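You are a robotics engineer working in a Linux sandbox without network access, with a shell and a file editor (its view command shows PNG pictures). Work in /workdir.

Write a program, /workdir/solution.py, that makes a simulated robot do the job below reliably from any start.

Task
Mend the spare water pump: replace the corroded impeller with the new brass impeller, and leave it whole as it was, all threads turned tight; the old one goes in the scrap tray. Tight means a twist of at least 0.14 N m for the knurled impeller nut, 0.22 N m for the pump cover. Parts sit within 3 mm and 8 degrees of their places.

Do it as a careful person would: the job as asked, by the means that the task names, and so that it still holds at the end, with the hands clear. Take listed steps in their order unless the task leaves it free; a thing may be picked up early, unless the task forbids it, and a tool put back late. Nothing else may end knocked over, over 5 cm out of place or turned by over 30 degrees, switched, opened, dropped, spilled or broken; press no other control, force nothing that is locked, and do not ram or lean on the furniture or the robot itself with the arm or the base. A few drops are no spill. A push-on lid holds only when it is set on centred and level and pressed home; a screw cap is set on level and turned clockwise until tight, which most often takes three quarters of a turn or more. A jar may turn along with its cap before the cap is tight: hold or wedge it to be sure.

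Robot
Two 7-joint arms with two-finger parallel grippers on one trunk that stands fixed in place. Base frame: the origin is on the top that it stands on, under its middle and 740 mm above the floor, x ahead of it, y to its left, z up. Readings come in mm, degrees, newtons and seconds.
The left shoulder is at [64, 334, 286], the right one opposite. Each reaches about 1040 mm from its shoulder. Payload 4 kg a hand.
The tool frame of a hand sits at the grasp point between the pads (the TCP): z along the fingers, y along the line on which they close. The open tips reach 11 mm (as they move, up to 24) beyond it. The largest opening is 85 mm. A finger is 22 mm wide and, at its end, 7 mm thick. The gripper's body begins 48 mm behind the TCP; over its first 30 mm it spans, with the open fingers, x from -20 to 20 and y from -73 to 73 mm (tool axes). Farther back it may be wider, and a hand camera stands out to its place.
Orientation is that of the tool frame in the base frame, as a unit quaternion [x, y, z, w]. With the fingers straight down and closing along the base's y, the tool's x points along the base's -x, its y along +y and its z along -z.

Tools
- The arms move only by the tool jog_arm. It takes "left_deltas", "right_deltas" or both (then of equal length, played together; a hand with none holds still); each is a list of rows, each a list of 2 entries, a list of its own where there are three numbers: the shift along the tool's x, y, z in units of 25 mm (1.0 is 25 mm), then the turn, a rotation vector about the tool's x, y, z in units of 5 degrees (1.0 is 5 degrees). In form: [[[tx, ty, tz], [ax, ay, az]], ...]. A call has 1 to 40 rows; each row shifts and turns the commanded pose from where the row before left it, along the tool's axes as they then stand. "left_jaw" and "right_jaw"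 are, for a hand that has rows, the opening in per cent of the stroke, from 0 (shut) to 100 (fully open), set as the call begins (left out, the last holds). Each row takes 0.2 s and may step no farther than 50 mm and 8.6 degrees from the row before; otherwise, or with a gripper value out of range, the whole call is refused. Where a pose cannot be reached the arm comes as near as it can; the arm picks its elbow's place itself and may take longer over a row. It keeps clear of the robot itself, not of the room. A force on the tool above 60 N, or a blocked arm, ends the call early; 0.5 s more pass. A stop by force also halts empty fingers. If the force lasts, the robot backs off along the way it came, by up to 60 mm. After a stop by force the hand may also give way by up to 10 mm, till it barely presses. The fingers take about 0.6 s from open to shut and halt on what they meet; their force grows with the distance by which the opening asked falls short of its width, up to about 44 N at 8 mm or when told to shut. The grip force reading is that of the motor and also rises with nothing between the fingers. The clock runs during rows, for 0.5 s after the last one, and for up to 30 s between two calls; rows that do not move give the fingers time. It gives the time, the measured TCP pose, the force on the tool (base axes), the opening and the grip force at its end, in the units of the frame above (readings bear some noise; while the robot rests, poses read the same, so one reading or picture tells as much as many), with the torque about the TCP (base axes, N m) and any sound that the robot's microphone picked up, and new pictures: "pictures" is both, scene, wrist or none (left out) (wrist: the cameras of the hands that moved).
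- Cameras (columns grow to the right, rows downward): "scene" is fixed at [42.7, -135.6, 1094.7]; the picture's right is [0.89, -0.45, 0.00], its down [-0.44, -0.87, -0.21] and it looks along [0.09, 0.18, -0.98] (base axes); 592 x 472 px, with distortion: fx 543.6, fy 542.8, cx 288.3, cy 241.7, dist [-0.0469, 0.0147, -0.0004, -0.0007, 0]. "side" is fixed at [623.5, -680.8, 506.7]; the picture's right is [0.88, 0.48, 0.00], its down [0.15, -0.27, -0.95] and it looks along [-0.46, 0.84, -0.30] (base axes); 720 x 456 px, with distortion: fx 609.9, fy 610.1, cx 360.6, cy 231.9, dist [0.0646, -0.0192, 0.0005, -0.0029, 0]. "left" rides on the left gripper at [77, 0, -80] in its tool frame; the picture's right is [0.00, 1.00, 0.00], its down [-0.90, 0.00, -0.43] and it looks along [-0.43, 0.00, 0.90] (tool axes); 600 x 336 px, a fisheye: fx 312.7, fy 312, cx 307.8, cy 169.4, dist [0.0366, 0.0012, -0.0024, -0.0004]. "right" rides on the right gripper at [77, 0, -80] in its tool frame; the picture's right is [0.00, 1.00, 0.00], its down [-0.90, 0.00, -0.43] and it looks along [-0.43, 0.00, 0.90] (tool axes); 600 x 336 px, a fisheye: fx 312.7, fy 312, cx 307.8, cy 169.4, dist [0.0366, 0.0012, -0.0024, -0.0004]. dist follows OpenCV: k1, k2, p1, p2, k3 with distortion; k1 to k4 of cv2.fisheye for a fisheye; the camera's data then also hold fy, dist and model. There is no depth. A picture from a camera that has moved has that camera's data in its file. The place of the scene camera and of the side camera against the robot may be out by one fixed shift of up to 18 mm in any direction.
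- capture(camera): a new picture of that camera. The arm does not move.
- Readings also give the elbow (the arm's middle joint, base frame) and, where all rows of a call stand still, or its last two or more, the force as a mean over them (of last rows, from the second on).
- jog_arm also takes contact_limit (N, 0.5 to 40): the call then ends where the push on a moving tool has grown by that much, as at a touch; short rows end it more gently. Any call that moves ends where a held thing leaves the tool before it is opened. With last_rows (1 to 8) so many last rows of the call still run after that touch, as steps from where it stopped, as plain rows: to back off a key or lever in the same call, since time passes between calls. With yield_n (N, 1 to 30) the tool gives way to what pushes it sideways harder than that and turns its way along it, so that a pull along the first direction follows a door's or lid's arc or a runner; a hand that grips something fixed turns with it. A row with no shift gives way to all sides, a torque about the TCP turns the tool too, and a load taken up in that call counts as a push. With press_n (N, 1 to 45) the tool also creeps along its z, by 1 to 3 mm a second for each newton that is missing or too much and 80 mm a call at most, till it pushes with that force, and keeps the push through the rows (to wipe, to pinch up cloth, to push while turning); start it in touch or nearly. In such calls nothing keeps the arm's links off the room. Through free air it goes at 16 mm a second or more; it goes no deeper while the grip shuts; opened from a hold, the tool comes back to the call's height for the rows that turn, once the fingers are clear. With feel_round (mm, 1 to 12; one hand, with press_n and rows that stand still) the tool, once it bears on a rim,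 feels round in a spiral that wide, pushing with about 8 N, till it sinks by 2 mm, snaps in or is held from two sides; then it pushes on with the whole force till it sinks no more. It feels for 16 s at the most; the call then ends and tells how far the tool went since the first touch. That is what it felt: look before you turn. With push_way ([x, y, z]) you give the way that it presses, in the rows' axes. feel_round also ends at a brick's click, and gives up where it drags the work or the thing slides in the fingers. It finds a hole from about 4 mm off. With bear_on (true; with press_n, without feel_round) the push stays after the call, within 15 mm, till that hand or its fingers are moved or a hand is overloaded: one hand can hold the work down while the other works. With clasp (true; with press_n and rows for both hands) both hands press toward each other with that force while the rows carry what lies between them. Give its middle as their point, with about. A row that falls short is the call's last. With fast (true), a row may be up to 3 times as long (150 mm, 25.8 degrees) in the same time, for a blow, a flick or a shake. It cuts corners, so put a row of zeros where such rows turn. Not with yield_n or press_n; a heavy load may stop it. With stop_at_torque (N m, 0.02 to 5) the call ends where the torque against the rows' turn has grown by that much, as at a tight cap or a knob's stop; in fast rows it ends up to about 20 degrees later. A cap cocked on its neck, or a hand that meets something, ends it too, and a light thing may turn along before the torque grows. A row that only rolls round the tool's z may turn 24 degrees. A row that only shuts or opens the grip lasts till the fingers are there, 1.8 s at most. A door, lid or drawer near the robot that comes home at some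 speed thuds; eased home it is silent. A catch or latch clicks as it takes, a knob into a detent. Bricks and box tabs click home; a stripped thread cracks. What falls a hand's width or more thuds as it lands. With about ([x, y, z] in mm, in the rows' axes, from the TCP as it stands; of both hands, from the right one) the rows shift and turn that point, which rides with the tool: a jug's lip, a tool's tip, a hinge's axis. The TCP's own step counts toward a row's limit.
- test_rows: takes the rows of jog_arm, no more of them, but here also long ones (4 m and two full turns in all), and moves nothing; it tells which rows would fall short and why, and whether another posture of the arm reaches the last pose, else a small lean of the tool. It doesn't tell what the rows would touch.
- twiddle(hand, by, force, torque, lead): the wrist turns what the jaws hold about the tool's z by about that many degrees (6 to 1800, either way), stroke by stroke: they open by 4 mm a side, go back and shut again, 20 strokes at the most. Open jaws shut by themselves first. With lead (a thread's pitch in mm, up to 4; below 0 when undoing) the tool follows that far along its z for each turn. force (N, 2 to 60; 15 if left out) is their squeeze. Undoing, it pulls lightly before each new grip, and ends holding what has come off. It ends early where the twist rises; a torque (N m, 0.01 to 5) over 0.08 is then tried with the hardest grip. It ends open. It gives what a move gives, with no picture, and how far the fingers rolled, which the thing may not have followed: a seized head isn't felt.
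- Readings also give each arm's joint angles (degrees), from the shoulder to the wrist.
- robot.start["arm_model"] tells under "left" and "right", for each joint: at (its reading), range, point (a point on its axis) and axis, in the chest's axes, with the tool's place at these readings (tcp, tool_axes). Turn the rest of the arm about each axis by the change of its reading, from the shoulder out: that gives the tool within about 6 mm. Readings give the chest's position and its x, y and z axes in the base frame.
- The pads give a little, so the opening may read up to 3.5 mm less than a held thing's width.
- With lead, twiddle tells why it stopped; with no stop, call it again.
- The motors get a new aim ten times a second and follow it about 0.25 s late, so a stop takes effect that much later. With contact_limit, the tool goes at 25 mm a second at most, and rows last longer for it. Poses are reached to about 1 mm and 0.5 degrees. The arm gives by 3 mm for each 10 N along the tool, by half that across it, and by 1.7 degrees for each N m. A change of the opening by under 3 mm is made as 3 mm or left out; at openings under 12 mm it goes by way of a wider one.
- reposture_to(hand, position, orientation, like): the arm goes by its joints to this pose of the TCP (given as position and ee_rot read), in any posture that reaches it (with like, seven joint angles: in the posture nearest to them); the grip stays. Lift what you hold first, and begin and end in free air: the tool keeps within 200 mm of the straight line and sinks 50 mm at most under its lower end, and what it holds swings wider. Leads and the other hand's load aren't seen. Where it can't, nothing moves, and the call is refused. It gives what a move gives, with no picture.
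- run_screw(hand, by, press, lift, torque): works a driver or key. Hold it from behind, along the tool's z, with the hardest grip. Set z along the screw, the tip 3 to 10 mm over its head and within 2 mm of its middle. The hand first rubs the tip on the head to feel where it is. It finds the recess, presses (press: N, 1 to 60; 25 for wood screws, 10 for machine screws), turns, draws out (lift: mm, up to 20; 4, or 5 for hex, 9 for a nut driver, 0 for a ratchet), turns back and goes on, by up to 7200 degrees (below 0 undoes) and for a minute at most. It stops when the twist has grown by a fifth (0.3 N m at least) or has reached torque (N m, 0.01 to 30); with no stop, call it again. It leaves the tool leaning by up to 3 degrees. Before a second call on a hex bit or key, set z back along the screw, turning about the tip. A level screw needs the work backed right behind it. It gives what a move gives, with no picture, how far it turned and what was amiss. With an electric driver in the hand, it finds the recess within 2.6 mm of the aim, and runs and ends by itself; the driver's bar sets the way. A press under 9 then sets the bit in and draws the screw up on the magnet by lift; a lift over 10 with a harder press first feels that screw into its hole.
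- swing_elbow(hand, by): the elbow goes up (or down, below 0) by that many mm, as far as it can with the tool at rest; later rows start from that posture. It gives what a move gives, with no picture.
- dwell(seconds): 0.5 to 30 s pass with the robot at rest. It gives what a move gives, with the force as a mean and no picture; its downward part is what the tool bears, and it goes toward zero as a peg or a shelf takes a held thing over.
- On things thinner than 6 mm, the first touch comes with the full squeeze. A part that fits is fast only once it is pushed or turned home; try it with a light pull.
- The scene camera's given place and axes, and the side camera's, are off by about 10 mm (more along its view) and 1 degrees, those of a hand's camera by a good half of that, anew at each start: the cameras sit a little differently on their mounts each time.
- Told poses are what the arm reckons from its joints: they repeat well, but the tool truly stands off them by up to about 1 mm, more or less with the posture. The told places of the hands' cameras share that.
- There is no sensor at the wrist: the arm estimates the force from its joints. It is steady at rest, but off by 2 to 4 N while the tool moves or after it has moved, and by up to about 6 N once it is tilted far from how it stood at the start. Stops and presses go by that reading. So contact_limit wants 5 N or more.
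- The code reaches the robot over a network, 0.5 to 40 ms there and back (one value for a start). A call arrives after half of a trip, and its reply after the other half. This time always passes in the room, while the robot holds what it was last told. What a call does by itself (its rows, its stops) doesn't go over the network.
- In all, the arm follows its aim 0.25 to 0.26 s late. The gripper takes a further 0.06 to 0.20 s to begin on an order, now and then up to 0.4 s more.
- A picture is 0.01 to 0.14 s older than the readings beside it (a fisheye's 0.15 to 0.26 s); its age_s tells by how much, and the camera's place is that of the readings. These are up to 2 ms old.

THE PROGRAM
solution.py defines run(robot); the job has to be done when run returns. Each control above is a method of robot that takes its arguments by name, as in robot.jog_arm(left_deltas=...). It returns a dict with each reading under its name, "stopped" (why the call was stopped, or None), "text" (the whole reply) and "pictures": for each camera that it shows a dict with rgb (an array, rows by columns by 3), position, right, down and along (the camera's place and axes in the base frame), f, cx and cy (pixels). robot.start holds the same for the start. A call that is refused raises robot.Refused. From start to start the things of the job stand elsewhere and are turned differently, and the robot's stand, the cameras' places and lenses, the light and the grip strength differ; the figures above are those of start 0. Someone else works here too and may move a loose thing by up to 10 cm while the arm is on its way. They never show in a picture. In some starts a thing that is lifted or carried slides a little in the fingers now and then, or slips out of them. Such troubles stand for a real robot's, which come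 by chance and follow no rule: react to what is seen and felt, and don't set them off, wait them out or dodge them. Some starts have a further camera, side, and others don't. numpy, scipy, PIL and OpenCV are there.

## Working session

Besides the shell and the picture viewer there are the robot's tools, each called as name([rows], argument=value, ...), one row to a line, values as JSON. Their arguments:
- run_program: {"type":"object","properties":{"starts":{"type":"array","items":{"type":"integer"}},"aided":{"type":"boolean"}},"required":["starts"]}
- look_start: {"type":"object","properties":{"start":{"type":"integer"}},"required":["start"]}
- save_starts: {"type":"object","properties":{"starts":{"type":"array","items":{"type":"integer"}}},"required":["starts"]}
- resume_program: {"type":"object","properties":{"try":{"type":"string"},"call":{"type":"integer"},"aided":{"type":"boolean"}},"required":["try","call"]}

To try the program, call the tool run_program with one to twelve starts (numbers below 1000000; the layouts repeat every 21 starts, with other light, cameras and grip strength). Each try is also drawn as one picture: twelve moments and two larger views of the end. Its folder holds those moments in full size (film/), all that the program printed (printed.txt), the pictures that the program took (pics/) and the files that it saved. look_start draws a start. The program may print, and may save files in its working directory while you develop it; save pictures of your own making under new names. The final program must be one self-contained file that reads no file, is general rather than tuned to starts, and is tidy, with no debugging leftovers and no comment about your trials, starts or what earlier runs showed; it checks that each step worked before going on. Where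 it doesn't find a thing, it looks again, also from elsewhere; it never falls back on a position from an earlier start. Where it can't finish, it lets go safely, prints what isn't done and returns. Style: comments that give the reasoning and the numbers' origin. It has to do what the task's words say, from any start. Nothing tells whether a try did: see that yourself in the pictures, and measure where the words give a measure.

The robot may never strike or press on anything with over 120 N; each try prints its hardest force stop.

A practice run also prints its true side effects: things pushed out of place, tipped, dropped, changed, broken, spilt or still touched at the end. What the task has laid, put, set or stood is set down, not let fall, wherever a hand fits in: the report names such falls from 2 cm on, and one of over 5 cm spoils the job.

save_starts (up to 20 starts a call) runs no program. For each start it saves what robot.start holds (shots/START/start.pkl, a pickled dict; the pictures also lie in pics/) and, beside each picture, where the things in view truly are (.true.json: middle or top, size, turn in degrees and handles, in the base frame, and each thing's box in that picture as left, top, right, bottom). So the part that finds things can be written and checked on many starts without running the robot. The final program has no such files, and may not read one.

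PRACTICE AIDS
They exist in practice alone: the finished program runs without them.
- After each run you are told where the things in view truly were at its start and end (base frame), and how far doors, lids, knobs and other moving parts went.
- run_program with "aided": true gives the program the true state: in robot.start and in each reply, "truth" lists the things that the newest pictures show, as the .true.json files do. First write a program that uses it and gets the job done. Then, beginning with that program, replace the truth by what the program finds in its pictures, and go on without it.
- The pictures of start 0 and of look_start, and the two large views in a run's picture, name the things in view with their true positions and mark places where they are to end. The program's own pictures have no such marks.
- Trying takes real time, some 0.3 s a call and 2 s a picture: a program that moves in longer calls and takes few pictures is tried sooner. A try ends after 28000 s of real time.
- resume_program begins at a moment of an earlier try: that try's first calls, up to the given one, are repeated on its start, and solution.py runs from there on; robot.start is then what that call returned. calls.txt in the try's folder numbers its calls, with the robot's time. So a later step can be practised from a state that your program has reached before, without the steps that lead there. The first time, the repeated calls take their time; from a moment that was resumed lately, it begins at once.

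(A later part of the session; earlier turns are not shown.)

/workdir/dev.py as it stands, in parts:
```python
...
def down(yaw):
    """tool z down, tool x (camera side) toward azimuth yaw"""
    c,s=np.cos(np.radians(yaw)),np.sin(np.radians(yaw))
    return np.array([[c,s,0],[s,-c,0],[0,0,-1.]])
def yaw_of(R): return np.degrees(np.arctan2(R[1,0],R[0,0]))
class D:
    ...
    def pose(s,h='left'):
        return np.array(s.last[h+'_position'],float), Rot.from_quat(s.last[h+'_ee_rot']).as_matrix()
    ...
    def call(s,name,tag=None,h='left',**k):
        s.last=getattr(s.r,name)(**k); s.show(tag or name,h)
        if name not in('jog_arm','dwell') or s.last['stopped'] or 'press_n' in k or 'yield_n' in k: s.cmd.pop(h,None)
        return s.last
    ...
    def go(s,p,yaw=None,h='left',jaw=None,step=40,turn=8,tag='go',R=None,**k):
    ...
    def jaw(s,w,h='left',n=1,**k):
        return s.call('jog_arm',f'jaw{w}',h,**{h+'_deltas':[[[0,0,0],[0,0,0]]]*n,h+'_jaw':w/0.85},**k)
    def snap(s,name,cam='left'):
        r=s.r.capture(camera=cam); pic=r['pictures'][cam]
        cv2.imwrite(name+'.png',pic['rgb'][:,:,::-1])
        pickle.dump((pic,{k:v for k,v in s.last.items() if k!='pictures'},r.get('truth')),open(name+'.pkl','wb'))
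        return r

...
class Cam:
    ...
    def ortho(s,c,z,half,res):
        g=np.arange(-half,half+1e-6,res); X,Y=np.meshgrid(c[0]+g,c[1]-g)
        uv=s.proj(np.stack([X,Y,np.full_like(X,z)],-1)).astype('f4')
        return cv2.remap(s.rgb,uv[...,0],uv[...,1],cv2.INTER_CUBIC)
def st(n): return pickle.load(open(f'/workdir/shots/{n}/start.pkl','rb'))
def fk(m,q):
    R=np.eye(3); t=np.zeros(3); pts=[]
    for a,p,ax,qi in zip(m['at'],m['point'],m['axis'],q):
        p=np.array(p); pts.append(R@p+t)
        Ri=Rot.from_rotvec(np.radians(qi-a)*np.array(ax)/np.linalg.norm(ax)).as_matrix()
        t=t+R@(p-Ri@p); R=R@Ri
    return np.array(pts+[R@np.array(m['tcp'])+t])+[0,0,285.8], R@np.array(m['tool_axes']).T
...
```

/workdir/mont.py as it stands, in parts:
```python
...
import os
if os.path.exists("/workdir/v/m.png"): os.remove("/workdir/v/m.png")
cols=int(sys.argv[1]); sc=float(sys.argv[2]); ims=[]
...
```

```bash
cd /workdir && sed -e 's/ tilt=[0-9.]*//; s/ stop=$//' runs/018_start0/printed.txt | cut -c1-130 | head -44; cat runs/018_start0/calls.txt | tail -62 | head -45 | tr '\n' ';'; grep -h "\[go\]\|cover" runs/00[5-9]*/printed.txt | head -0
```

```text
[m] t=612.6 p=[ 149.7 -130.   193. ] yaw=59.9 F=[-1.1, -2.2, -1.0] T=[-0.17, 0.02, 0.08] w=56.0 g=43.6 q7=-123.5
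[m] t=613.5 p=[ 149.7 -129.8  192.8] yaw=29.9 F=[-2.4, 0.8, -2.5] T=[-0.57, -0.17, 0.11] w=56.0 g=43.2 q7=-104.9
[m] t=614.5 p=[ 149.7 -129.8  192.7] yaw=-0.3 F=[-4.5, 0.3, 1.7] T=[-0.14, -0.18, 0.1] w=56.0 g=43.6 q7=-86.0
[m] t=615.4 p=[ 149.6 -129.7  192.7] yaw=-30.2 F=[-2.5, 1.9, 1.5] T=[0.03, 0.09, 0.05] w=56.0 g=44.0 q7=-69.0
[m] t=616.4 p=[ 149.7 -129.6  192.5] yaw=-60.3 F=[-3.9, 3.5, 0.0] T=[-0.11, 0.04, 0.12] w=56.0 g=43.7 q7=-44.4
[m] t=617.3 p=[ 149.7 -129.6  192.3] yaw=-90.3 F=[-3.2, 1.4, -0.3] T=[0.12, 0.25, -0.06] w=56.0 g=43.5 q7=-20.1
    T [150.0, -130.0, 172.0] -179.0 0 [143.0, 201.0]
[jaw68] t=619.1 p=[ 149.8 -129.6  192.5] yaw=-90.3 F=[0.2, 0.5, 0.0] T=[-0.04, 0.06, -0.07] w=68.5 g=0.0 q7=-20.0
[go] t=622.0 p=[ 150.1 -129.5  191.2] yaw=90.2 F=[0.1, 1.0, 0.8] T=[-0.17, -0.11, -0.09] w=68.5 g=0.1 q7=-132.8
[jaw0] t=623.6 p=[ 149.8 -129.4  191.4] yaw=90.0 F=[-4.0, 4.0, 0.6] T=[-0.3, -0.29, -0.17] w=56.0 g=43.6 q7=-132.8
[m] t=624.5 p=[ 150.1 -129.5  191.1] yaw=60.0 F=[-1.1, 3.4, 0.8] T=[-0.11, 0.15, 0.03] w=56.0 g=43.8 q7=-115.9
[m] t=625.5 p=[ 150.3 -129.6  190.9] yaw=29.7 F=[-2.4, 1.6, -1.6] T=[-0.19, -0.28, -0.05] w=56.0 g=43.5 q7=-97.7
[m] t=626.4 p=[ 150.4 -129.9  190.7] yaw=-0.2 F=[-1.0, 0.1, 0.9] T=[-0.13, -0.16, 0.04] w=56.0 g=44.0 q7=-79.5
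[m] t=627.3 p=[ 150.4 -130.2  190.6] yaw=-30.3 F=[0.3, 0.8, 0.2] T=[-0.42, -0.09, -0.09] w=56.0 g=43.8 q7=-61.3
[m] t=628.2 p=[ 150.1 -130.4  190.4] yaw=-60.2 F=[-1.6, -1.0, 0.0] T=[-0.32, -0.07, -0.09] w=56.0 g=43.4 q7=-44.5
[m] t=629.4 p=[ 149.9 -130.3  190.2] yaw=-90.3 F=[-0.2, 0.7, 0.1] T=[-0.5, 0.22, 0.03] w=56.0 g=43.8 q7=-18.7
    T [150.0, -130.0, 171.0] 0.0 0 [142.0, 200.0]
[jaw68] t=630.3 p=[ 150.4 -129.2  190. ] yaw=-90.0 F=[-0.4, 1.4, -0.1] T=[-0.23, -0.13, 0.0] w=68.5 g=0.1 q7=-18.7
[go] t=633.2 p=[ 150.6 -129.6  189.6] yaw=90.2 F=[-1.2, 1.5, -0.2] T=[-0.31, -0.31, 0.16] w=68.5 g=0.0 q7=-132.3
[jaw0] t=634.8 p=[ 150.  -129.6  190.5] yaw=90.1 F=[0.2, 1.4, 0.0] T=[-0.37, -0.15, 0.11] w=56.0 g=44.1 q7=-132.5
[m] t=635.8 p=[ 150.1 -129.5  190.2] yaw=60.1 F=[-0.2, 1.2, 0.6] T=[-0.19, 0.05, 0.0] w=56.0 g=43.6 q7=-115.8
[m] t=636.7 p=[ 150.2 -129.6  190. ] yaw=29.8 F=[-0.2, 1.1, 0.3] T=[-0.16, 0.04, -0.07] w=56.0 g=43.4 q7=-98.1
[m] t=637.7 p=[ 150.3 -129.7  189.8] yaw=-0.1 F=[-0.8, -0.3, -0.2] T=[0.12, -0.22, -0.1] w=56.0 g=43.7 q7=-79.3
[m] t=638.6 p=[ 150.  -129.8  189.9] yaw=-29.9 F=[-0.4, -0.9, 0.8] T=[-0.37, -0.01, 0.04] w=56.0 g=43.8 q7=-62.0
[m] t=639.5 p=[ 149.8 -129.9  189.7] yaw=-60.3 F=[-1.9, -0.8, 1.1] T=[-0.13, -0.23, -0.07] w=56.0 g=43.6 q7=-44.6
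[m] t=640.5 p=[ 149.7 -129.9  189.6] yaw=-90.1 F=[-2.6, -2.4, 0.0] T=[-0.26, -0.34, -0.06] w=56.0 g=43.5 q7=-20.5
    T [150.0, -130.0, 170.0] -180.0 0 [141.0, 199.0]
[jaw68] t=641.6 p=[ 151.  -129.4  189.4] yaw=-90.3 F=[-0.6, 0.3, 0.1] T=[-0.07, 0.0, -0.01] w=68.5 g=0.1 q7=-19.9
[go] t=644.5 p=[ 150.1 -129.6  189.3] yaw=89.8 F=[-1.2, 2.2, -0.3] T=[-0.4, -0.23, 0.06] w=68.5 g=0.0 q7=-132.6
[jaw0] t=646.1 p=[ 149.7 -129.7  189.1] yaw=89.8 F=[0.2, -2.0, 0.3] T=[-0.13, 0.18, 0.15] w=56.0 g=44.3 q7=-132.5
[m] t=647.0 p=[ 149.7 -129.7  188.9] yaw=60.1 F=[0.0, 1.1, 0.4] T=[-0.4, 0.02, 0.0] w=56.0 g=43.3 q7=-116.2
[m] t=648.0 p=[ 150.  -129.6  188.6] yaw=30.0 F=[-0.1, -1.1, 0.8] T=[-0.14, 0.07, 0.04] w=56.0 g=43.6 q7=-98.4
[m] t=648.9 p=[ 150.  -129.6  188.4] yaw=0.1 F=[-1.4, 1.1, 0.1] T=[-0.3, 0.02, 0.05] w=56.0 g=43.5 q7=-79.9
[m] t=649.8 p=[ 150.  -129.6  188.2] yaw=-30.3 F=[0.7, 1.1, -0.6] T=[-0.56, 0.13, -0.12] w=56.0 g=43.7 q7=-61.6
[m] t=650.7 p=[ 150.  -129.7  188.1] yaw=-60.3 F=[-4.3, 2.1, -0.1] T=[-0.38, -0.28, 0.02] w=56.0 g=44.4 q7=-44.6
[m] t=651.7 p=[ 149.7 -129.9  188. ] yaw=-89.7 F=[-4.1, 1.5, 0.3] T=[-0.13, -0.36, 0.21] w=56.0 g=43.3 q7=-20.9
    T [150.0, -130.0, 169.0] 0.0 0 [140.0, 198.0]
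[jaw68] t=652.7 p=[ 150.2 -130.   189. ] yaw=-90.2 F=[-1.2, 1.7, 0.2] T=[-0.38, -0.26, 0.1] w=68.5 g=0.0 q7=-20.4
[go] t=655.5 p=[ 150.2 -129.7  188.8] yaw=90.3 F=[-0.1, 0.4, -0.6] T=[0.06, -0.09, 0.03] w=68.5 g=0.0 q7=-133.0
[jaw0] t=657.2 p=[ 149.8 -129.8  188.6] yaw=90.0 F=[-0.5, 0.2, -0.5] T=[0.07, -0.29, 0.11] w=56.0 g=43.6 q7=-132.9
[m] t=658.1 p=[ 150.5 -129.2  187.8] yaw=60.9 F=[-3.7, 0.2, 0.5] T=[-0.02, -0.23, 0.6] w=56.0 g=43.2 q7=-116.3
    T [150.0, -130.0, 169.0] 0.0 0 [140.0, 198.0]
[t] t=658.8 p=[ 150.9 -128.4  187.6] yaw=58.0 F=[-1.2, 2.5, 1.2] T=[0.0, -0.2, 0.63] w=56.0 g=43.9 q7=-113.9
[t] t=660.3 p=[ 149.8 -129.7  187.8] yaw=54.4 F=[-1.1, -3.2, -3.0] T=[-0.11, -0.01, 0.29] w=55.7 g=42.7 q7=-111.2
497 607.6 s jog_arm;498 608.3 s jog_arm;499 611.5 s jog_arm;500 611.5 s capture;501 612.6 s jog_arm;502 613.5 s jog_arm;503 614.5 s jog_arm;504 615.4 s jog_arm;505 616.4 s jog_arm;506 617.3 s jog_arm;507 617.4 s capture;508 619.1 s jog_arm;509 622.0 s jog_arm;510 623.6 s jog_arm;511 624.5 s jog_arm;512 625.5 s jog_arm;513 626.4 s jog_arm;514 627.3 s jog_arm;515 628.2 s jog_arm;516 629.4 s jog_arm;517 629.4 s capture;518 630.3 s jog_arm;519 633.2 s jog_arm;520 634.8 s jog_arm;521 635.8 s jog_arm;522 636.7 s jog_arm;523 637.7 s jog_arm;524 638.6 s jog_arm;525 639.5 s jog_arm;526 640.5 s jog_arm;527 640.5 s capture;528 641.6 s jog_arm;529 644.5 s jog_arm;530 646.1 s jog_arm;531 647.0 s jog_arm;532 648.0 s jog_arm;533 648.9 s jog_arm;534 649.8 s jog_arm;535 650.7 s jog_arm;536 651.7 s jog_arm;537 651.7 s capture;538 652.7 s jog_arm;539 655.5 s jog_arm;540 657.2 s jog_arm;541 658.1 s jog_arm;
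```

```bash
cd /workdir
cat > solution.py <<'EOF'
import sys,os; sys.path.insert(0,'/workdir')
from dev import *
def T(d,key,name=None):
    r=d.snap(name) if name else d.r.capture(camera='left')
    for t in r['truth']:
        if key in t['name']: print('    T',t['centre'],t.get('yaw'),t.get('tilt'),t.get('foot_top_z'))
def run(robot):
    d=D(robot); C=np.array([150,-130,0.])
    d.jaw(68); d.go(C+[0,0,206],20); d.jaw(0); y=20
    for k in range(14):
        y-=3
        d.go(C+[0,0,206],y,turn=10,tag='t')
    T(d,'cover')
    d.jaw(68)
    d.call('twiddle',hand='left',by=60,force=60,torque=3.0,lead=2.0); print(d.last['text'][:0]); T(d,'cover')
EOF
```

```text
(no output)
```

resume_program(try="018_start0", call=537, aided=true)

```text
start 0: the program ran to its end; ended at 677 s after 21 calls; force stops 0; side effects: none; picture: runs/019_start0/film.png
truly, at the start (base frame, mm): new brass impeller middle [262.0, -32.0, 12.0], turned 66.0 degrees; pump cover middle [150.0, -130.0, 169.0], turned 90.0 degrees; scrap tray top [130.0, 60.0, 4.0], turned 0.0 degrees
truly, at the end (base frame, mm): pump cover middle [150.0, -130.0, 169.0], turned 0.0 degrees; corroded impeller middle [130.0, 60.0, 16.0], turned 90.0 degrees; scrap tray top [130.0, 60.0, 4.0], turned 0.0 degrees; scrap tray middle [130.0, 60.0, 11.0], turned 90.0 degrees; yoke middle [145.0, 236.0, 19.0], turned 90.0 degrees; leaflet middle [-198.0, 131.0, 133.0], turned 100.0 degrees
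2] T=[-0.39, -0.25, 0.09] w=68.5 g=0.0 q7=-20.4 stop=
[go] t=656.0 p=[ 150.8 -129.5  205.5] yaw=20.1 tilt=0.34 F=[-0.5, 1.0, -0.8] T=[-0.02, -0.07, -0.03] w=68.5 g=0.1 q7=-113.4 stop=
[jaw0] t=657.6 p=[ 150.7 -129.3  205.4] yaw=20.0 tilt=0.36 F=[-0.5, 0.3, -1.3] T=[0.06, -0.08, 0.0] w=39.7 g=43.7 q7=-113.3 stop=
[t] t=658.3 p=[ 151.  -129.2  205.3] yaw=18.4 tilt=0.34 F=[-0.8, 0.9, -0.4] T=[0.0, -0.15, 0.71] w=39.7 g=43.6 q7=-111.8 stop=
[t] t=659.0 p=[ 151.  -129.3  205.3] yaw=15.3 tilt=0.34 F=[-0.6, 1.1, 0.7] T=[-0.04, -0.04, 0.6] w=40.0 g=44.2 q7=-109.0 stop=
[t] t=659.8 p=[ 151.  -129.4  205.3] yaw=12.2 tilt=0.36 F=[-0.9, 3.5, 0.9] T=[0.0, -0.13, 0.51] w=40.0 g=43.7 q7=-106.3 stop=
[t] t=660.5 p=[ 150.9 -129.5  205.3] yaw=8.9 tilt=0.36 F=[-1.2, 2.0, 0.4] T=[-0.11, -0.3, 0.46] w=40.0 g=43.8 q7=-103.5 stop=
[t] t=661.2 p=[ 150.8 -129.5  205.3] yaw=5.7 tilt=0.26 F=[0.2, 2.8, -0.1] T=[-0.29, -0.07, 0.35] w=39.7 g=42.9 q7=-100.7 stop=
[t] t=661.9 p=[ 150.6 -129.6  205.4] yaw=2.5 tilt=0.26 F=[-0.8, 1.1, 0.4] T=[-0.19, -0.26, 0.22] w=39.0 g=43.0 q7=-98.0 stop=
[t] t=662.7 p=[ 151.  -129.6  205.4] yaw=0.1 tilt=0.26 F=[-0.9, 1.2, 0.5] T=[-0.24, -0.31, 0.72] w=38.7 g=42.3 q7=-95.8 stop=
[t] t=664.1 p=[ 151.6 -130.   205.6] yaw=-2.4 tilt=0.11 F=[3.0, -1.3, 0.8] T=[-0.08, -0.11, 0.97] w=39.0 g=42.8 q7=-93.6 stop=
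[t] t=664.9 p=[ 150.7 -129.9  205.4] yaw=-5.7 tilt=0.16 F=[0.8, -0.7, -0.5] T=[-0.06, -0.21, 0.94] w=39.7 g=44.0 q7=-91.0 stop=
[t] t=665.6 p=[ 150.1 -129.9  205.5] yaw=-8.7 tilt=0.23 F=[3.9, -1.2, -1.2] T=[-0.13, 0.11, 0.69] w=40.0 g=43.9 q7=-88.2 stop=
[t] t=667.1 p=[ 149.7 -129.8  205.5] yaw=-11.7 tilt=0.11 F=[-1.2, 0.7, 0.1] T=[-0.02, -0.13, 0.51] w=40.0 g=43.6 q7=-85.7 stop=
[t] t=667.8 p=[ 150.  -129.8  205.5] yaw=-15.2 tilt=0.11 F=[0.1, 0.0, 0.9] T=[-0.08, 0.03, 0.53] w=40.0 g=43.2 q7=-82.5 stop=
[t] t=668.5 p=[ 150.3 -129.9  205.5] yaw=-18.1 tilt=0.11 F=[1.2, -0.3, 0.1] T=[-0.04, 0.19, 0.4] w=39.7 g=43.8 q7=-80.0 stop=
[t] t=669.2 p=[ 150.4 -130.   205.5] yaw=-21.5 tilt=0.11 F=[-1.0, 0.3, 1.5] T=[-0.1, -0.11, 0.15] w=39.7 g=43.8 q7=-77.1 stop=
    T [150.0, -130.0, 169.0] 0.0 0 [140.0, 198.0]
[jaw68] t=670.2 p=[ 150.4 -130.   205.4] yaw=-22.0 tilt=0.11 F=[-1.3, 0.5, 1.3] T=[-0.08, -0.14, -0.02] w=68.8 g=0.0 q7=-76.6 stop=
[twiddle] t=676.5 p=[ 149.9 -129.9  205.5] yaw=-81.9 tilt=0.16 F=[0.2, 1.1, -0.3] T=[-0.26, 0.09, -0.01] w=58.9 g=0.0 q7=-19.5 stop=
     > fingers rolled: 60.0
     > strokes: 1

    T [150.0, -130.0, 169.0] 0.0 0 [140.0, 198.0]
```

save_starts(starts=[20])

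```text
shots/20: start.pkl, pics/000_scene.true.json, pics/000_right.true.json, pics/000_left.true.json, pics/000_side.true.json
```

```bash
cd /workdir
cat > /tmp/p.py <<'EOF'
import sys; sys.path.insert(0,'/workdir')
from dev import *
import glob
for n in range(21):
    s=st(n); T={t['name']:t for f in glob.glob(f'/workdir/shots/{n}/pics/*.true.json') for t in (lambda j: j if isinstance(j,list) else j.get('things',j))(json.load(open(f)))}
    R=Rot.from_quat(s['left_ee_rot']).as_matrix(); RR=Rot.from_quat(s['right_ee_rot']).as_matrix()
    c=T['pump cover']['centre']
    print(n,'A' if c[0]>100 else 'B','L',np.round(s['left_position']).astype(int),int(yaw_of(R)),np.round(s['left_joint angles']).astype(int),'R',np.round(s['right_position']).astype(int),np.round(s['right_joint angles']).astype(int),'imp',T.get('new brass impeller',{}).get('centre',[0])[:2],'lf',T.get('leaflet',{}).get('centre',[0])[:2],T.get('leaflet',{}).get('yaw'), 'side' in s['pictures'])
m=st(0)['arm_model']['right']
for q in ((-20,0,-20,88,0,92,0),(-73,20,-108,80,0,45,0)):
    P,R=fk(m,q); print(np.round(P).astype(int).tolist(),R[:,2])
print(m['range'])
EOF
python3 /tmp/p.py; ls runs/019_start0/pics | head
```

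```text
0 A L [375  24 464] 180 [ 46  19   3  54  -1 107 137] R [ 304 -222  474] [ 82 -10  46  82   7 105 146] imp [262.0, -32.0] lf [0] None True
1 A L [460 -11 405] 180 [ 33  32 -17  46   9 103 134] R [ 276 -255  449] [ 75 -17  37  91  10 102 143] imp [254.0, -56.0] lf [0] None True
2 B L [458 -36 396] 179 [ 36  35 -16  43   9 103 133] R [ 353 -413  432] [ -16   -1    0   85    0   96 -164] imp [244.0, -289.0] lf [334.0, 123.0] -18.0 True
3 B L [370 -73 354] 179 [ 57  27   9  62  -4  91 131] R [ 432 -493  374] [   9   14   44   81  -10   88 -146] imp [168.0, -278.0] lf [370.0, 91.0] 9.0 True
4 B L [456 -54 427] 180 [ 44  38  -1  29   0 113 136] R [ 385 -544  395] [  -2   11   41   80   -7   91 -138] imp [205.0, -289.0] lf [294.0, 67.0] 18.0 True
5 A L [456  63 412] -179 [ 26  24 -15  57   6  99 142] R [ 444 -443  394] [  29   17   65   79  -16   94 -146] imp [287.0, -67.0] lf [0] None True
6 B L [459 -28 406] 179 [ 36  34 -16  42   9 105 134] R [ 353 -493  451] [   2    3   35   77   -2  100 -148] imp [185.0, -283.0] lf [322.0, 116.0] -8.0 True
7 A L [453  76 417] 180 [ 24  23 -16  58   6 100 143] R [ 383 -255  373] [124 -31  74  93  30  95 130] imp [238.0, 94.0] lf [0] None True
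8 A L [458 -37 430] 180 [ 40  36  -8  32   5 111 135] R [ 432 -490  389] [  28   26   83   79  -26   97 -129] imp [249.0, -111.0] lf [0] None True
9 B L [457 -51 429] 180 [ 43  38  -1  29   1 113 136] R [ 358 -515  385] [  -6    5   30   88   -2   88 -145] imp [165.0, -346.0] lf [314.0, 72.0] -9.0 True
10 A L [375  24 476] 180 [ 43  20  -2  51   1 109 136] R [ 340 -310  407] [ 86 -17  60  94  15  95 154] imp [238.0, 23.0] lf [0] None True
11 A L [367  84 354] -179 [ 26  12 -15  85   3  83 138] R [ 330 -181  458] [ 32   0   4  79   0 101 151] imp [224.0, 84.0] lf [0] None True
12 A L [460  22 401] -179 [ 34  28  -8  53   4 100 140] R [ 308 -217  442] [ 66  -8  35  88   4  99 149] imp [266.0, -10.0] lf [0] None True
13 A L [368  79 424] 180 [ 40  12   1  72   0  96 141] R [ 286 -244  480] [ 66 -12  33  83   7 107 148] imp [232.0, 53.0] lf [0] None True
14 A L [452  84 353] 180 [ 19  22 -21  72   8  87 142] R [ 289 -240  447] [ 83 -16  43  90  11 102 141] imp [255.0, -9.0] lf [0] None True
15 A L [374  38 456] -179 [ 41  17  -3  58   1 104 136] R [ 346 -303  406] [108 -30  61  93  26 101 136] imp [249.0, -19.0] lf [0] None True
16 B L [375 -23 471] 180 [ 50  25   4  43  -2 112 133] R [ 407 -438  430] [  40   13   75   78  -12   98 -147] imp [174.0, -321.0] lf [309.0, 13.0] -7.0 True
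17 A L [460  -8 432] 180 [ 42  32   4  39  -2 109 141] R [ 242 -288  400] [ 76 -26  33 104  14  98 136] imp [288.0, -93.0] lf [0] None True
18 B L [375 -26 469] 180 [ 50  26   4  43  -2 111 133] R [ 335 -427  455] [ -24   -2   -4   82    0  101 -160] imp [157.0, -326.0] lf [332.0, 48.0] -16.0 True
19 A L [368  76 421] 180 [ 38  12  -2  72   0  96 140] R [ 335 -315  410] [ 86 -19  59  94  16  96 153] imp [279.0, 12.0] lf [0] None True
20 B L [456 -61 404] 180 [ 44  38  -1  35   0 107 135] R [ 261 -270  475] [ 70 -18  32  87  10 108 144] imp [209.0, -305.0] lf [364.0, 90.0] 16.0 True
[[60, -330, 158], [58, -335, 286], [56, -341, 496], [56, -335, 707], [264, -328, 714], [370, -328, 718], [370, -328, 550], [370, -328, 408]] [-0.  0. -1.]
[[60, -330, 158], [55, -332, 286], [70, -402, 483], [87, -466, 683], [257, -359, 741], [344, -307, 769], [448, -199, 694], [535, -108, 629]] [ 0.62  0.64 -0.45]
[[-175.0, 175.0], [-126.0, 126.0], [-175.0, 175.0], [2.0, 145.0], [-175.0, 175.0], [-117.0, 117.0], [-175.0, 175.0]]
597_left.json
597_left.png
615_left.json
615_left.png
618_left.json
618_left.png
```

```bash
cd /workdir && cat > /tmp/p.py <<'EOF'
import sys; sys.path.insert(0,'/workdir')
from dev import *
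def pts(m,q):
    P,R=fk(m,q); out=[]
    for a,b in zip(P[1:-1],P[2:]): out+=[a+(b-a)*t for t in np.linspace(0,1,8)]
    out.append(P[-1]+R@[77,0,-80])
    return np.array(out)
def dpost(X):
    return np.hypot(np.maximum(0,np.maximum(271-X[:,0],X[:,0]-313)),np.maximum(0,np.maximum(-478-X[:,1],X[:,1]+436))).min()
for n in range(21):
    s=st(n); m=s['arm_model']['right']; q0=np.array(s['right_joint angles']); L=pts(s['arm_model']['left'],s['left_joint angles'])
    A=n not in (2,3,4,6,9,16,18,20)
    res=[]
    for seq in ([(-20,0,-20,88,0,92)],[(q0[0],min(q0[1],0)*0,q0[0]-8,88,0,92),(-20,0,-20,88,0,92)],[(-73,20,-108,80,0,45)]):
        q=q0; dp=[]; dl=[]
        for g in seq:
            g=np.array(list(g)+[q0[6]])
            for t in np.linspace(0,1,25):
                X=pts(m,q+(g-q)*t); dp.append(dpost(X)); dl.append(np.linalg.norm(X[:,None]-L[None],axis=2).min())
            q=g
        res.append(f"post {dp[0]:.0f}->{min(dp):.0f} left {min(dl):.0f}" if A else f"left {min(dl):.0f}")
    print(n,res)
EOF
python3 /tmp/p.py
```

```text
0 ['post 156->108 left 247', 'post 156->108 left 247', 'post 156->73 left 119']
1 ['post 141->108 left 266', 'post 141->108 left 238', 'post 141->73 left 61']
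2 ['left 293', 'left 250', 'left 106']
3 ['left 255', 'left 212', 'left 145']
4 ['left 275', 'left 232', 'left 95']
5 ['post 54->34 left 391', 'post 54->51 left 347', 'post 54->39 left 189']
6 ['left 300', 'left 258', 'left 111']
7 ['post 30->30 left 332', 'post 30->30 left 297', 'post 30->30 left 129']
8 ['post 44->24 left 292', 'post 44->44 left 248', 'post 44->16 left 106']
9 ['left 277', 'left 234', 'left 97']
10 ['post 85->85 left 316', 'post 85->85 left 283', 'post 85->73 left 147']
11 ['post 193->108 left 268', 'post 193->108 left 268', 'post 193->73 left 206']
12 ['post 169->108 left 250', 'post 169->108 left 250', 'post 169->73 left 106']
13 ['post 154->108 left 324', 'post 154->108 left 319', 'post 154->73 left 184']
14 ['post 138->108 left 337', 'post 138->108 left 329', 'post 138->73 left 151']
15 ['post 43->43 left 298', 'post 43->43 left 267', 'post 43->43 left 109']
16 ['left 306', 'left 260', 'left 175']
17 ['post 127->108 left 268', 'post 127->108 left 234', 'post 127->73 left 54']
18 ['left 302', 'left 258', 'left 172']
19 ['post 78->78 left 360', 'post 78->78 left 325', 'post 78->73 left 195']
20 ['left 224', 'left 192', 'left 18']
```

```bash
cd /workdir && grep " 360.5 s" runs/015_start0/calls.txt; grep " 556.5 s\| 593.2 s" runs/017_start0/calls.txt
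cat > solution.py <<'EOF'
import sys,os; sys.path.insert(0,'/workdir')
from dev import *
def T(d,key,name=None):
    r=d.snap(name) if name else d.r.capture(camera='left')
    for t in r['truth']:
        if key in t['name']: print('    T',t['centre'],t.get('yaw'),t.get('tilt'),t.get('foot_top_z'))
def run(robot):
    d=D(robot); C=np.array([150,-130,0.]); d.cmd['left']=(C+[0,0,215],down(89.5))
    for dx,dy in ((0,0),(0,-1.5),(0,4),(1.5,1.5),(0,1.5)):
        print('=====',dx,dy)
        d.go(C+[dx,dy,194],step=10); d.go(C+[dx,dy,178],step=2,contact_limit=6)
        d.call('jog_arm','feel',left_deltas=[[[0,0,0],[0,0,0]]]*2,press_n=8,feel_round=4); T(d,'nut')
        p=d.pose()[0]; d.go([p[0],p[1],194],step=5); T(d,'nut')
EOF
```

```text
270 360.5 s jog_arm
271 360.5 s capture
457 556.5 s jog_arm
484 593.2 s jog_arm
485 593.2 s capture
```

resume_program(try="015_start0", call=271, aided=true)

```text
start 0: the program ran to its end; ended at 417 s after 30 calls; force stops 0; side effects: wp nut is still touched; picture: runs/021_start0/film.png
truly, at the start (base frame, mm): new brass impeller middle [262.0, -32.0, 12.0], turned 66.0 degrees; pump cover middle [150.0, -130.0, 169.0], turned 90.0 degrees; scrap tray top [130.0, 60.0, 4.0], turned 0.0 degrees
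truly, at the end (base frame, mm): new brass impeller middle [150.0, -130.0, 140.0], turned 90.0 degrees; diffuser ring middle [290.0, -160.0, 15.0], turned 90.0 degrees; knurled impeller nut middle [151.0, -128.0, 174.0], turned 155.0 degrees; pump cover middle [283.0, -272.0, 29.0], turned 0.0 degrees; corroded impeller middle [130.0, 60.0, 16.0], turned 90.0 degrees; scrap tray top [130.0, 60.0, 4.0], turned 0.0 degrees; scrap tray middle [130.0, 60.0, 11.0], turned 90.0 degrees; yoke middle [145.0, 236.0, 19.0], turned 90.0 degrees; leaflet middle [-198.0, 131.0, 133.0], turned 100.0 degrees
aw=89.4 tilt=0.16 F=[0.1, -0.7, -1.3] T=[-0.17, -0.05, 0.07] w=20.5 g=44.1 q7=-133.3 stop=
[go] t=380.7 p=[ 150.  -125.9  187.3] yaw=89.4 tilt=0.16 F=[0.0, 1.5, 0.2] T=[-0.46, 0.02, 0.02] w=20.5 g=43.9 q7=-132.9 stop=stopped in row 5 (left hand): the force on the tool changed by as much as was asked; the c
[feel] t=384.3 p=[ 149.8 -128.3  182.4] yaw=89.4 tilt=0.11 F=[-0.1, 0.3, 1.0] T=[-0.4, -0.03, 0.05] w=20.5 g=43.7 q7=-132.8 stop=stopped in row 2 (left hand): it sank and bears again, or is held from two sides; the comm
     > the left tool went since the first touch: [0.0, -2.3, -5.0]
    T [150.0, -130.0, 165.0] 157.0 0 [158.0, 172.0]
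[go] t=385.4 p=[ 150.6 -128.8  194.3] yaw=89.4 tilt=0.16 F=[1.2, 1.6, -0.6] T=[-0.25, 0.15, -0.07] w=20.5 g=44.2 q7=-133.7 stop=
    T [150.0, -130.0, 177.0] 157.0 0 [170.0, 184.0]
===== 1.5 1.5
[go] t=386.2 p=[ 151.9 -128.3  193.9] yaw=89.4 tilt=0.16 F=[-0.2, 0.1, -1.0] T=[-0.02, -0.05, 0.01] w=20.5 g=43.6 q7=-133.5 stop=
[go] t=388.2 p=[ 150.  -128.5  182.4] yaw=89.4 tilt=0.36 F=[-1.5, 1.6, 0.0] T=[-0.13, 0.09, 0.01] w=20.5 g=43.5 q7=-132.9 stop=stopped in row 8 (left hand): the force on the tool changed by as much as was asked; the c
[feel] t=394.5 p=[ 149.8 -128.1  182.2] yaw=89.5 tilt=0.99 F=[-1.3, -0.4, 0.1] T=[-0.05, -0.19, 0.11] w=20.5 g=44.2 q7=-133.1 stop=stopped in row 2 (left hand): it sank and bears again, or is held from two sides; the comm
     > the left tool went since the first touch: [-0.2, 0.4, -0.2]
    T [150.0, -130.0, 165.0] 157.0 0 [158.0, 172.0]
[go] t=395.6 p=[ 149.7 -128.3  194.1] yaw=89.5 tilt=0.41 F=[-0.8, 1.0, -1.5] T=[-0.12, -0.2, 0.05] w=20.5 g=43.3 q7=-134.4 stop=
    T [150.0, -130.0, 177.0] 157.0 1 [170.0, 184.0]
===== 0 1.5
[go] t=396.4 p=[ 149.5 -128.4  194.1] yaw=89.5 tilt=0.26 F=[-0.8, 1.0, -1.5] T=[-0.14, -0.2, 0.05] w=20.5 g=43.6 q7=-134.4 stop=
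[go] t=398.4 p=[ 150.1 -128.6  182.2] yaw=89.6 tilt=0.26 F=[-0.4, 0.7, 1.9] T=[0.0, -0.12, 0.09] w=20.5 g=43.6 q7=-133.7 stop=stopped in row 7 (left hand): the force on the tool changed by as much as was asked; the c
[feel] t=415.5 p=[ 150.2 -128.1  181.4] yaw=87.6 tilt=0.83 F=[-0.4, -1.9, 5.5] T=[-0.12, -0.12, 0.03] w=20.5 g=44.1 q7=-132.1 stop=
     > the left tool went since the first touch: [0.2, 0.4, -0.9]
    T [150.0, -130.0, 165.0] 155.0 0 [158.0, 172.0]
[go] t=416.7 p=[ 150.6 -126.2  191. ] yaw=87.6 tilt=0.36 F=[0.8, 2.1, -0.5] T=[-0.3, 0.21, -0.01] w=20.5 g=43.5 q7=-133.5 stop=
    T [151.0, -128.0, 174.0] 155.0 1 [167.0, 182.0]
```

```bash
cd /workdir && sed -e 's/ tilt=[0-9.]*//; s/ stop=$//; s/ T=.* w=/ w=/' runs/020_start0/printed.txt | cut -c1-260
```

```text
sed: can't read runs/020_start0/printed.txt: No such file or directory
```

```bash
cd /workdir && sed -e 's/ tilt=[0-9.]*//; s/ stop=$//; s/ T=.* w=/ w=/; s/stopped in row [0-9]* (left hand)//' runs/021_start0/printed.txt | cut -c1-170 | head -19
```

```text
===== 0 0
[go] t=361.6 p=[ 149.9 -130.5  193. ] yaw=89.4 F=[-1.5, 1.0, 2.4] w=20.5 g=43.8 q7=-132.8
[go] t=363.4 p=[ 150.6 -131.   187.2] yaw=89.5 F=[-1.0, 2.6, 1.2] w=20.5 g=43.4 q7=-132.5 stop=: the force on the tool changed by as much as was asked; the c
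[feel] t=369.5 p=[ 150.  -129.1  182.1] yaw=89.4 F=[-0.6, 1.8, 1.6] w=20.5 g=43.9 q7=-132.4 stop=: it sank and bears again, or is held from two sides; the comm
     > the left tool went since the first touch: [-0.2, 1.2, -4.4]
    T [150.0, -130.0, 165.0] 157.0 0 [158.0, 172.0]
[go] t=370.6 p=[ 150.6 -129.2  194.2] yaw=89.4 F=[0.0, 1.2, -0.7] w=20.5 g=44.0 q7=-133.0
    T [151.0, -130.0, 177.0] 157.0 1 [170.0, 184.0]
===== 0 -1.5
[go] t=371.4 p=[ 150.3 -131.   193.6] yaw=89.4 F=[0.5, 2.5, -0.8] w=20.5 g=43.4 q7=-133.1
[go] t=373.1 p=[ 150.  -131.5  187.2] yaw=89.4 F=[1.0, 0.7, 2.3] w=20.5 g=43.7 q7=-132.9 stop=: the force on the tool changed by as much as was asked; the c
[feel] t=377.2 p=[ 149.8 -128.5  182.4] yaw=89.4 F=[0.7, 1.6, 1.3] w=20.5 g=43.4 q7=-132.6 stop=: it sank and bears again, or is held from two sides; the comm
     > the left tool went since the first touch: [-0.1, 3.0, -5.1]
    T [150.0, -130.0, 165.0] 157.0 0 [158.0, 172.0]
[go] t=378.4 p=[ 150.3 -128.7  194. ] yaw=89.4 F=[0.1, 0.3, -1.2] w=20.5 g=43.7 q7=-133.4
    T [150.0, -130.0, 177.0] 157.0 0 [170.0, 184.0]
===== 0 4
[go] t=379.1 p=[ 150.4 -126.2  193.9] yaw=89.4 F=[0.1, -0.7, -1.3] w=20.5 g=44.1 q7=-133.3
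[go] t=380.7 p=[ 150.  -125.9  187.3] yaw=89.4 F=[0.0, 1.5, 0.2] w=20.5 g=43.9 q7=-132.9 stop=: the force on the tool changed by as much as was asked; the c
```

```bash
cd /workdir
cat > solution.py <<'EOF'
import sys,os; sys.path.insert(0,'/workdir')
from dev import *
def T(d,key,name=None):
    r=d.snap(name) if name else d.r.capture(camera='left')
    for t in r['truth']:
        if key in t['name']: print('    T',t['centre'],t.get('yaw'),t.get('tilt'),t.get('foot_top_z'))
def run(robot):
    d=D(robot); C=np.array([150,-130,0.]); d.go(C+[0,0,205],22); T(d,'brass')
    for dx,dy,a in ((2,1,0),(-2,-1,3),(0,0,-4),(0,0,7),(4,2,-6)):
        print('=====',dx,dy,a)
        d.go(C+[dx,dy,205],22+a,step=10); d.go(C+[dx,dy,155],step=3,contact_limit=7)
        if d.pose()[0][2]>170:
            d.call('jog_arm','feel',left_deltas=[[[0,0,0],[0,0,0]]]*2,press_n=8,feel_round=4)
        T(d,'brass')
        if d.pose()[0][2]>170:
            d.call('jog_arm','wig',left_deltas=[[[0,0,0],[0,0,0.4]]]*5+[[[0,0,0],[0,0,-0.4]]]*10+[[[0,0,0],[0,0,0.4]]]*5,press_n=6); T(d,'brass')
        p=d.pose()[0]; d.go([p[0],p[1],205],step=5); T(d,'brass')
EOF
```

```text
(no output)
```

resume_program(try="014_start0", call=252, aided=true)

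```text
start 0: the program ran to its end; ended at 426 s after 35 calls; force stops 0; side effects: wp impeller is still touched; picture: runs/022_start0/film.png
truly, at the start (base frame, mm): new brass impeller middle [262.0, -32.0, 12.0], turned 66.0 degrees; pump cover middle [150.0, -130.0, 169.0], turned 90.0 degrees; scrap tray top [130.0, 60.0, 4.0], turned 0.0 degrees
truly, at the end (base frame, mm): new brass impeller middle [150.0, -130.0, 181.0], turned 86.0 degrees; diffuser ring middle [290.0, -160.0, 15.0], turned 90.0 degrees; knurled impeller nut middle [311.0, -93.0, 7.0], turned 157.0 degrees; pump cover middle [283.0, -272.0, 29.0], turned 0.0 degrees; corroded impeller middle [130.0, 60.0, 16.0], turned 90.0 degrees; scrap tray top [130.0, 60.0, 4.0], turned 0.0 degrees; scrap tray middle [130.0, 60.0, 11.0], turned 90.0 degrees; yoke middle [145.0, 236.0, 19.0], turned 90.0 degrees; leaflet middle [-198.0, 131.0, 133.0], turned 100.0 degrees
] yaw=19.3 tilt=1.02 F=[-3.4, 0.7, 5.5] T=[-0.29, -0.05, 0.12] w=22.4 g=43.5 q7=-89.9 stop=
     > the left tool went since the first touch: [0.4, 0.2, -1.2]
    T [150.0, -130.0, 140.0] 88.0 0 [128.0, 152.0]
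[go] t=383.2 p=[ 153.6 -127.   201.1] yaw=19.5 tilt=0.26 F=[1.3, 0.4, -2.4] T=[-0.14, 0.2, 0.07] w=22.4 g=43.5 q7=-91.9 stop=
    T [153.0, -127.0, 179.0] 88.0 1 [166.0, 192.0]
===== 0 0 7
[go] t=384.3 p=[ 152.4 -127.9  201.5] yaw=29.5 tilt=0.26 F=[0.4, 1.1, -2.6] T=[-0.28, 0.08, 0.21] w=22.4 g=44.0 q7=-100.9 stop=
[go] t=386.4 p=[ 152.7 -127.5  185.4] yaw=29.4 tilt=0.26 F=[-0.5, 1.9, 1.1] T=[-0.12, 0.02, -0.06] w=22.4 g=43.5 q7=-100.5 stop=stopped in row 8 (left hand): the force on the tool changed by as much as was asked; the c
[feel] t=401.4 p=[ 151.5 -128.5  178.3] yaw=25.1 tilt=0.77 F=[-0.6, 0.2, 2.8] T=[-0.18, -0.1, 0.03] w=22.4 g=43.8 q7=-97.4 stop=stopped in row 2 (left hand): it sank and bears again, or is held from two sides; the comm
     > the left tool went since the first touch: [-1.3, -1.0, -7.1]
    T [150.0, -130.0, 157.0] 93.0 3 [143.0, 171.0]
[wig] t=406.0 p=[ 151.5 -128.7  165.5] yaw=25.3 tilt=0.67 F=[-0.8, -0.3, 0.5] T=[-0.09, -0.08, 0.02] w=22.4 g=43.7 q7=-97.4 stop=
    T [150.0, -130.0, 144.0] 92.0 0 [132.0, 156.0]
[go] t=408.1 p=[ 151.  -128.2  205. ] yaw=25.3 tilt=0.26 F=[0.0, 0.5, -3.1] T=[-0.24, 0.1, -0.01] w=22.4 g=43.5 q7=-97.8 stop=
    T [150.0, -129.0, 183.0] 92.0 0 [171.0, 196.0]
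===== 4 2 -6
[go] t=409.1 p=[ 153.7 -128.2  205.3] yaw=15.7 tilt=0.26 F=[-0.7, 0.3, -0.8] T=[-0.13, -0.04, 0.01] w=22.4 g=44.2 q7=-89.1 stop=
[go] t=411.7 p=[ 152.1 -129.   182.8] yaw=15.7 tilt=0.57 F=[-1.3, -0.5, 1.0] T=[0.07, 0.37, 0.01] w=22.4 g=44.0 q7=-88.4 stop=stopped in row 10 (left hand): the force on the tool changed by as much as was asked; the 
[feel] t=419.4 p=[ 152.7 -129.5  181.8] yaw=16.6 tilt=0.99 F=[-1.1, 1.2, 0.6] T=[-0.21, -0.09, -0.07] w=22.4 g=43.9 q7=-89.4 stop=stopped in row 2 (left hand): it sank and bears again, or is held from two sides; the comm
     > the left tool went since the first touch: [0.4, -0.8, -0.9]
    T [151.0, -130.0, 161.0] 85.0 3 [147.0, 174.0]
[wig] t=424.0 p=[ 152.2 -129.4  172.2] yaw=17.1 tilt=0.94 F=[-1.1, 3.1, 6.2] T=[-0.28, -0.08, 0.26] w=22.4 g=44.1 q7=-90.2 stop=
    T [150.0, -130.0, 151.0] 86.0 1 [139.0, 164.0]
[go] t=425.9 p=[ 152.4 -129.4  201.8] yaw=16.6 tilt=0.41 F=[-0.1, 2.3, -2.1] T=[-0.54, 0.19, -0.16] w=22.4 g=43.6 q7=-90.0 stop=
    T [150.0, -130.0, 181.0] 86.0 1 [168.0, 194.0]
```

```bash
cd /workdir && sed -e 's/ tilt=[0-9.]*//; s/ stop=$//; s/ F=.* w=/ w=/; s/stopped in row [0-9]* (left hand)//; s/ g=.* q7=[-0-9.]*//' $(ls -d runs/* | tail -1)/printed.txt | cut -c1-150
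```

```text
[go] t=339.7 p=[ 150.  -130.2  204.8] yaw=21.8 w=22.4
    T [149.0, -131.0, 181.0] 90.0 0 [169.0, 193.0]
===== 2 1 0
[go] t=340.4 p=[ 152.1 -129.1  205.5] yaw=21.8 w=22.4
[go] t=344.2 p=[ 151.4 -129.3  163.8] yaw=21.8 w=22.4 stop=: the force on the tool changed by as much as was asked; the 
    T [150.0, -130.0, 140.0] 90.0 0 [128.0, 152.0]
[go] t=346.7 p=[ 151.9 -129.8  205.5] yaw=21.8 w=22.4
    T [151.0, -130.0, 182.0] 90.0 0 [170.0, 194.0]
===== -2 -1 3
[go] t=347.4 p=[ 148.2 -131.3  205.6] yaw=24.7 w=22.4
[go] t=349.7 p=[ 148.4 -130.8  186.9] yaw=25.1 w=22.4 stop=: the force on the tool changed by as much as was asked; the c
[feel] t=356.4 p=[ 150.7 -129.1  163.8] yaw=24.6 w=22.4 stop=: it sank and bears again, or is held from two sides; the comm
     > the left tool went since the first touch: [2.4, 2.3, -23.3]
    T [150.0, -130.0, 140.0] 93.0 0 [128.0, 152.0]
[go] t=358.8 p=[ 151.2 -129.1  205.9] yaw=24.6 w=22.4
    T [151.0, -130.0, 182.0] 93.0 0 [170.0, 194.0]
===== 0 0 -4
[go] t=359.5 p=[ 150.3 -130.2  205.1] yaw=17.9 w=22.4
[go] t=361.9 p=[ 150.7 -129.4  184.4] yaw=17.9 w=22.4 stop=: the force on the tool changed by as much as was asked; the c
[feel] t=380.8 p=[ 151.3 -129.1  162.1] yaw=19.3 w=22.4
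     > the left tool went since the first touch: [0.4, 0.2, -1.2]
    T [150.0, -130.0, 140.0] 88.0 0 [128.0, 152.0]
[go] t=383.2 p=[ 153.6 -127.   201.1] yaw=19.5 w=22.4
    T [153.0, -127.0, 179.0] 88.0 1 [166.0, 192.0]
===== 0 0 7
[go] t=384.3 p=[ 152.4 -127.9  201.5] yaw=29.5 w=22.4
[go] t=386.4 p=[ 152.7 -127.5  185.4] yaw=29.4 w=22.4 stop=: the force on the tool changed by as much as was asked; the c
[feel] t=401.4 p=[ 151.5 -128.5  178.3] yaw=25.1 w=22.4 stop=: it sank and bears again, or is held from two sides; the comm
     > the left tool went since the first touch: [-1.3, -1.0, -7.1]
    T [150.0, -130.0, 157.0] 93.0 3 [143.0, 171.0]
[wig] t=406.0 p=[ 151.5 -128.7  165.5] yaw=25.3 w=22.4
    T [150.0, -130.0, 144.0] 92.0 0 [132.0, 156.0]
[go] t=408.1 p=[ 151.  -128.2  205. ] yaw=25.3 w=22.4
    T [150.0, -129.0, 183.0] 92.0 0 [171.0, 196.0]
===== 4 2 -6
[go] t=409.1 p=[ 153.7 -128.2  205.3] yaw=15.7 w=22.4
[go] t=411.7 p=[ 152.1 -129.   182.8] yaw=15.7 w=22.4 stop=: the force on the tool changed by as much as was asked; the 
[feel] t=419.4 p=[ 152.7 -129.5  181.8] yaw=16.6 w=22.4 stop=: it sank and bears again, or is held from two sides; the comm
     > the left tool went since the first touch: [0.4, -0.8, -0.9]
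    T [151.0, -130.0, 161.0] 85.0 3 [147.0, 174.0]
[wig] t=424.0 p=[ 152.2 -129.4  172.2] yaw=17.1 w=22.4
    T [150.0, -130.0, 151.0] 86.0 1 [139.0, 164.0]
[go] t=425.9 p=[ 152.4 -129.4  201.8] yaw=16.6 w=22.4
    T [150.0, -130.0, 181.0] 86.0 1 [168.0, 194.0]
```

```bash
cd /workdir
cat > /tmp/p.py <<'EOF'
import sys; sys.path.insert(0,'/workdir')
from dev import *
ims=[]
for f in ['e0','e1','e2','e3','e4','h4','g0','g1','g2','g3','f0','h3']:
    try: pic,rd,t=pickle.load(open(f'/workdir/runs/011_start0/{f}.pkl','rb'))
    except Exception as e: continue
    c=Cam(pic); o=c.ortho([150,-130],152,35,0.25)[:,:,::-1].copy()
    R=Rot.from_quat(rd['left_ee_rot']).as_matrix()
    cv2.putText(o,f"{f} z{rd['left_position'][2]:.0f} y{yaw_of(R):.0f}",(3,14),0,0.5,(0,255,0),1); ims.append(o)
while len(ims)%4: ims.append(ims[0]*0)
cv2.imwrite('/workdir/v/m.png',np.vstack([np.hstack(ims[i:i+4]) for i in range(0,len(ims),4)]))
EOF
python3 /tmp/p.py
```

```text
(no output)
```

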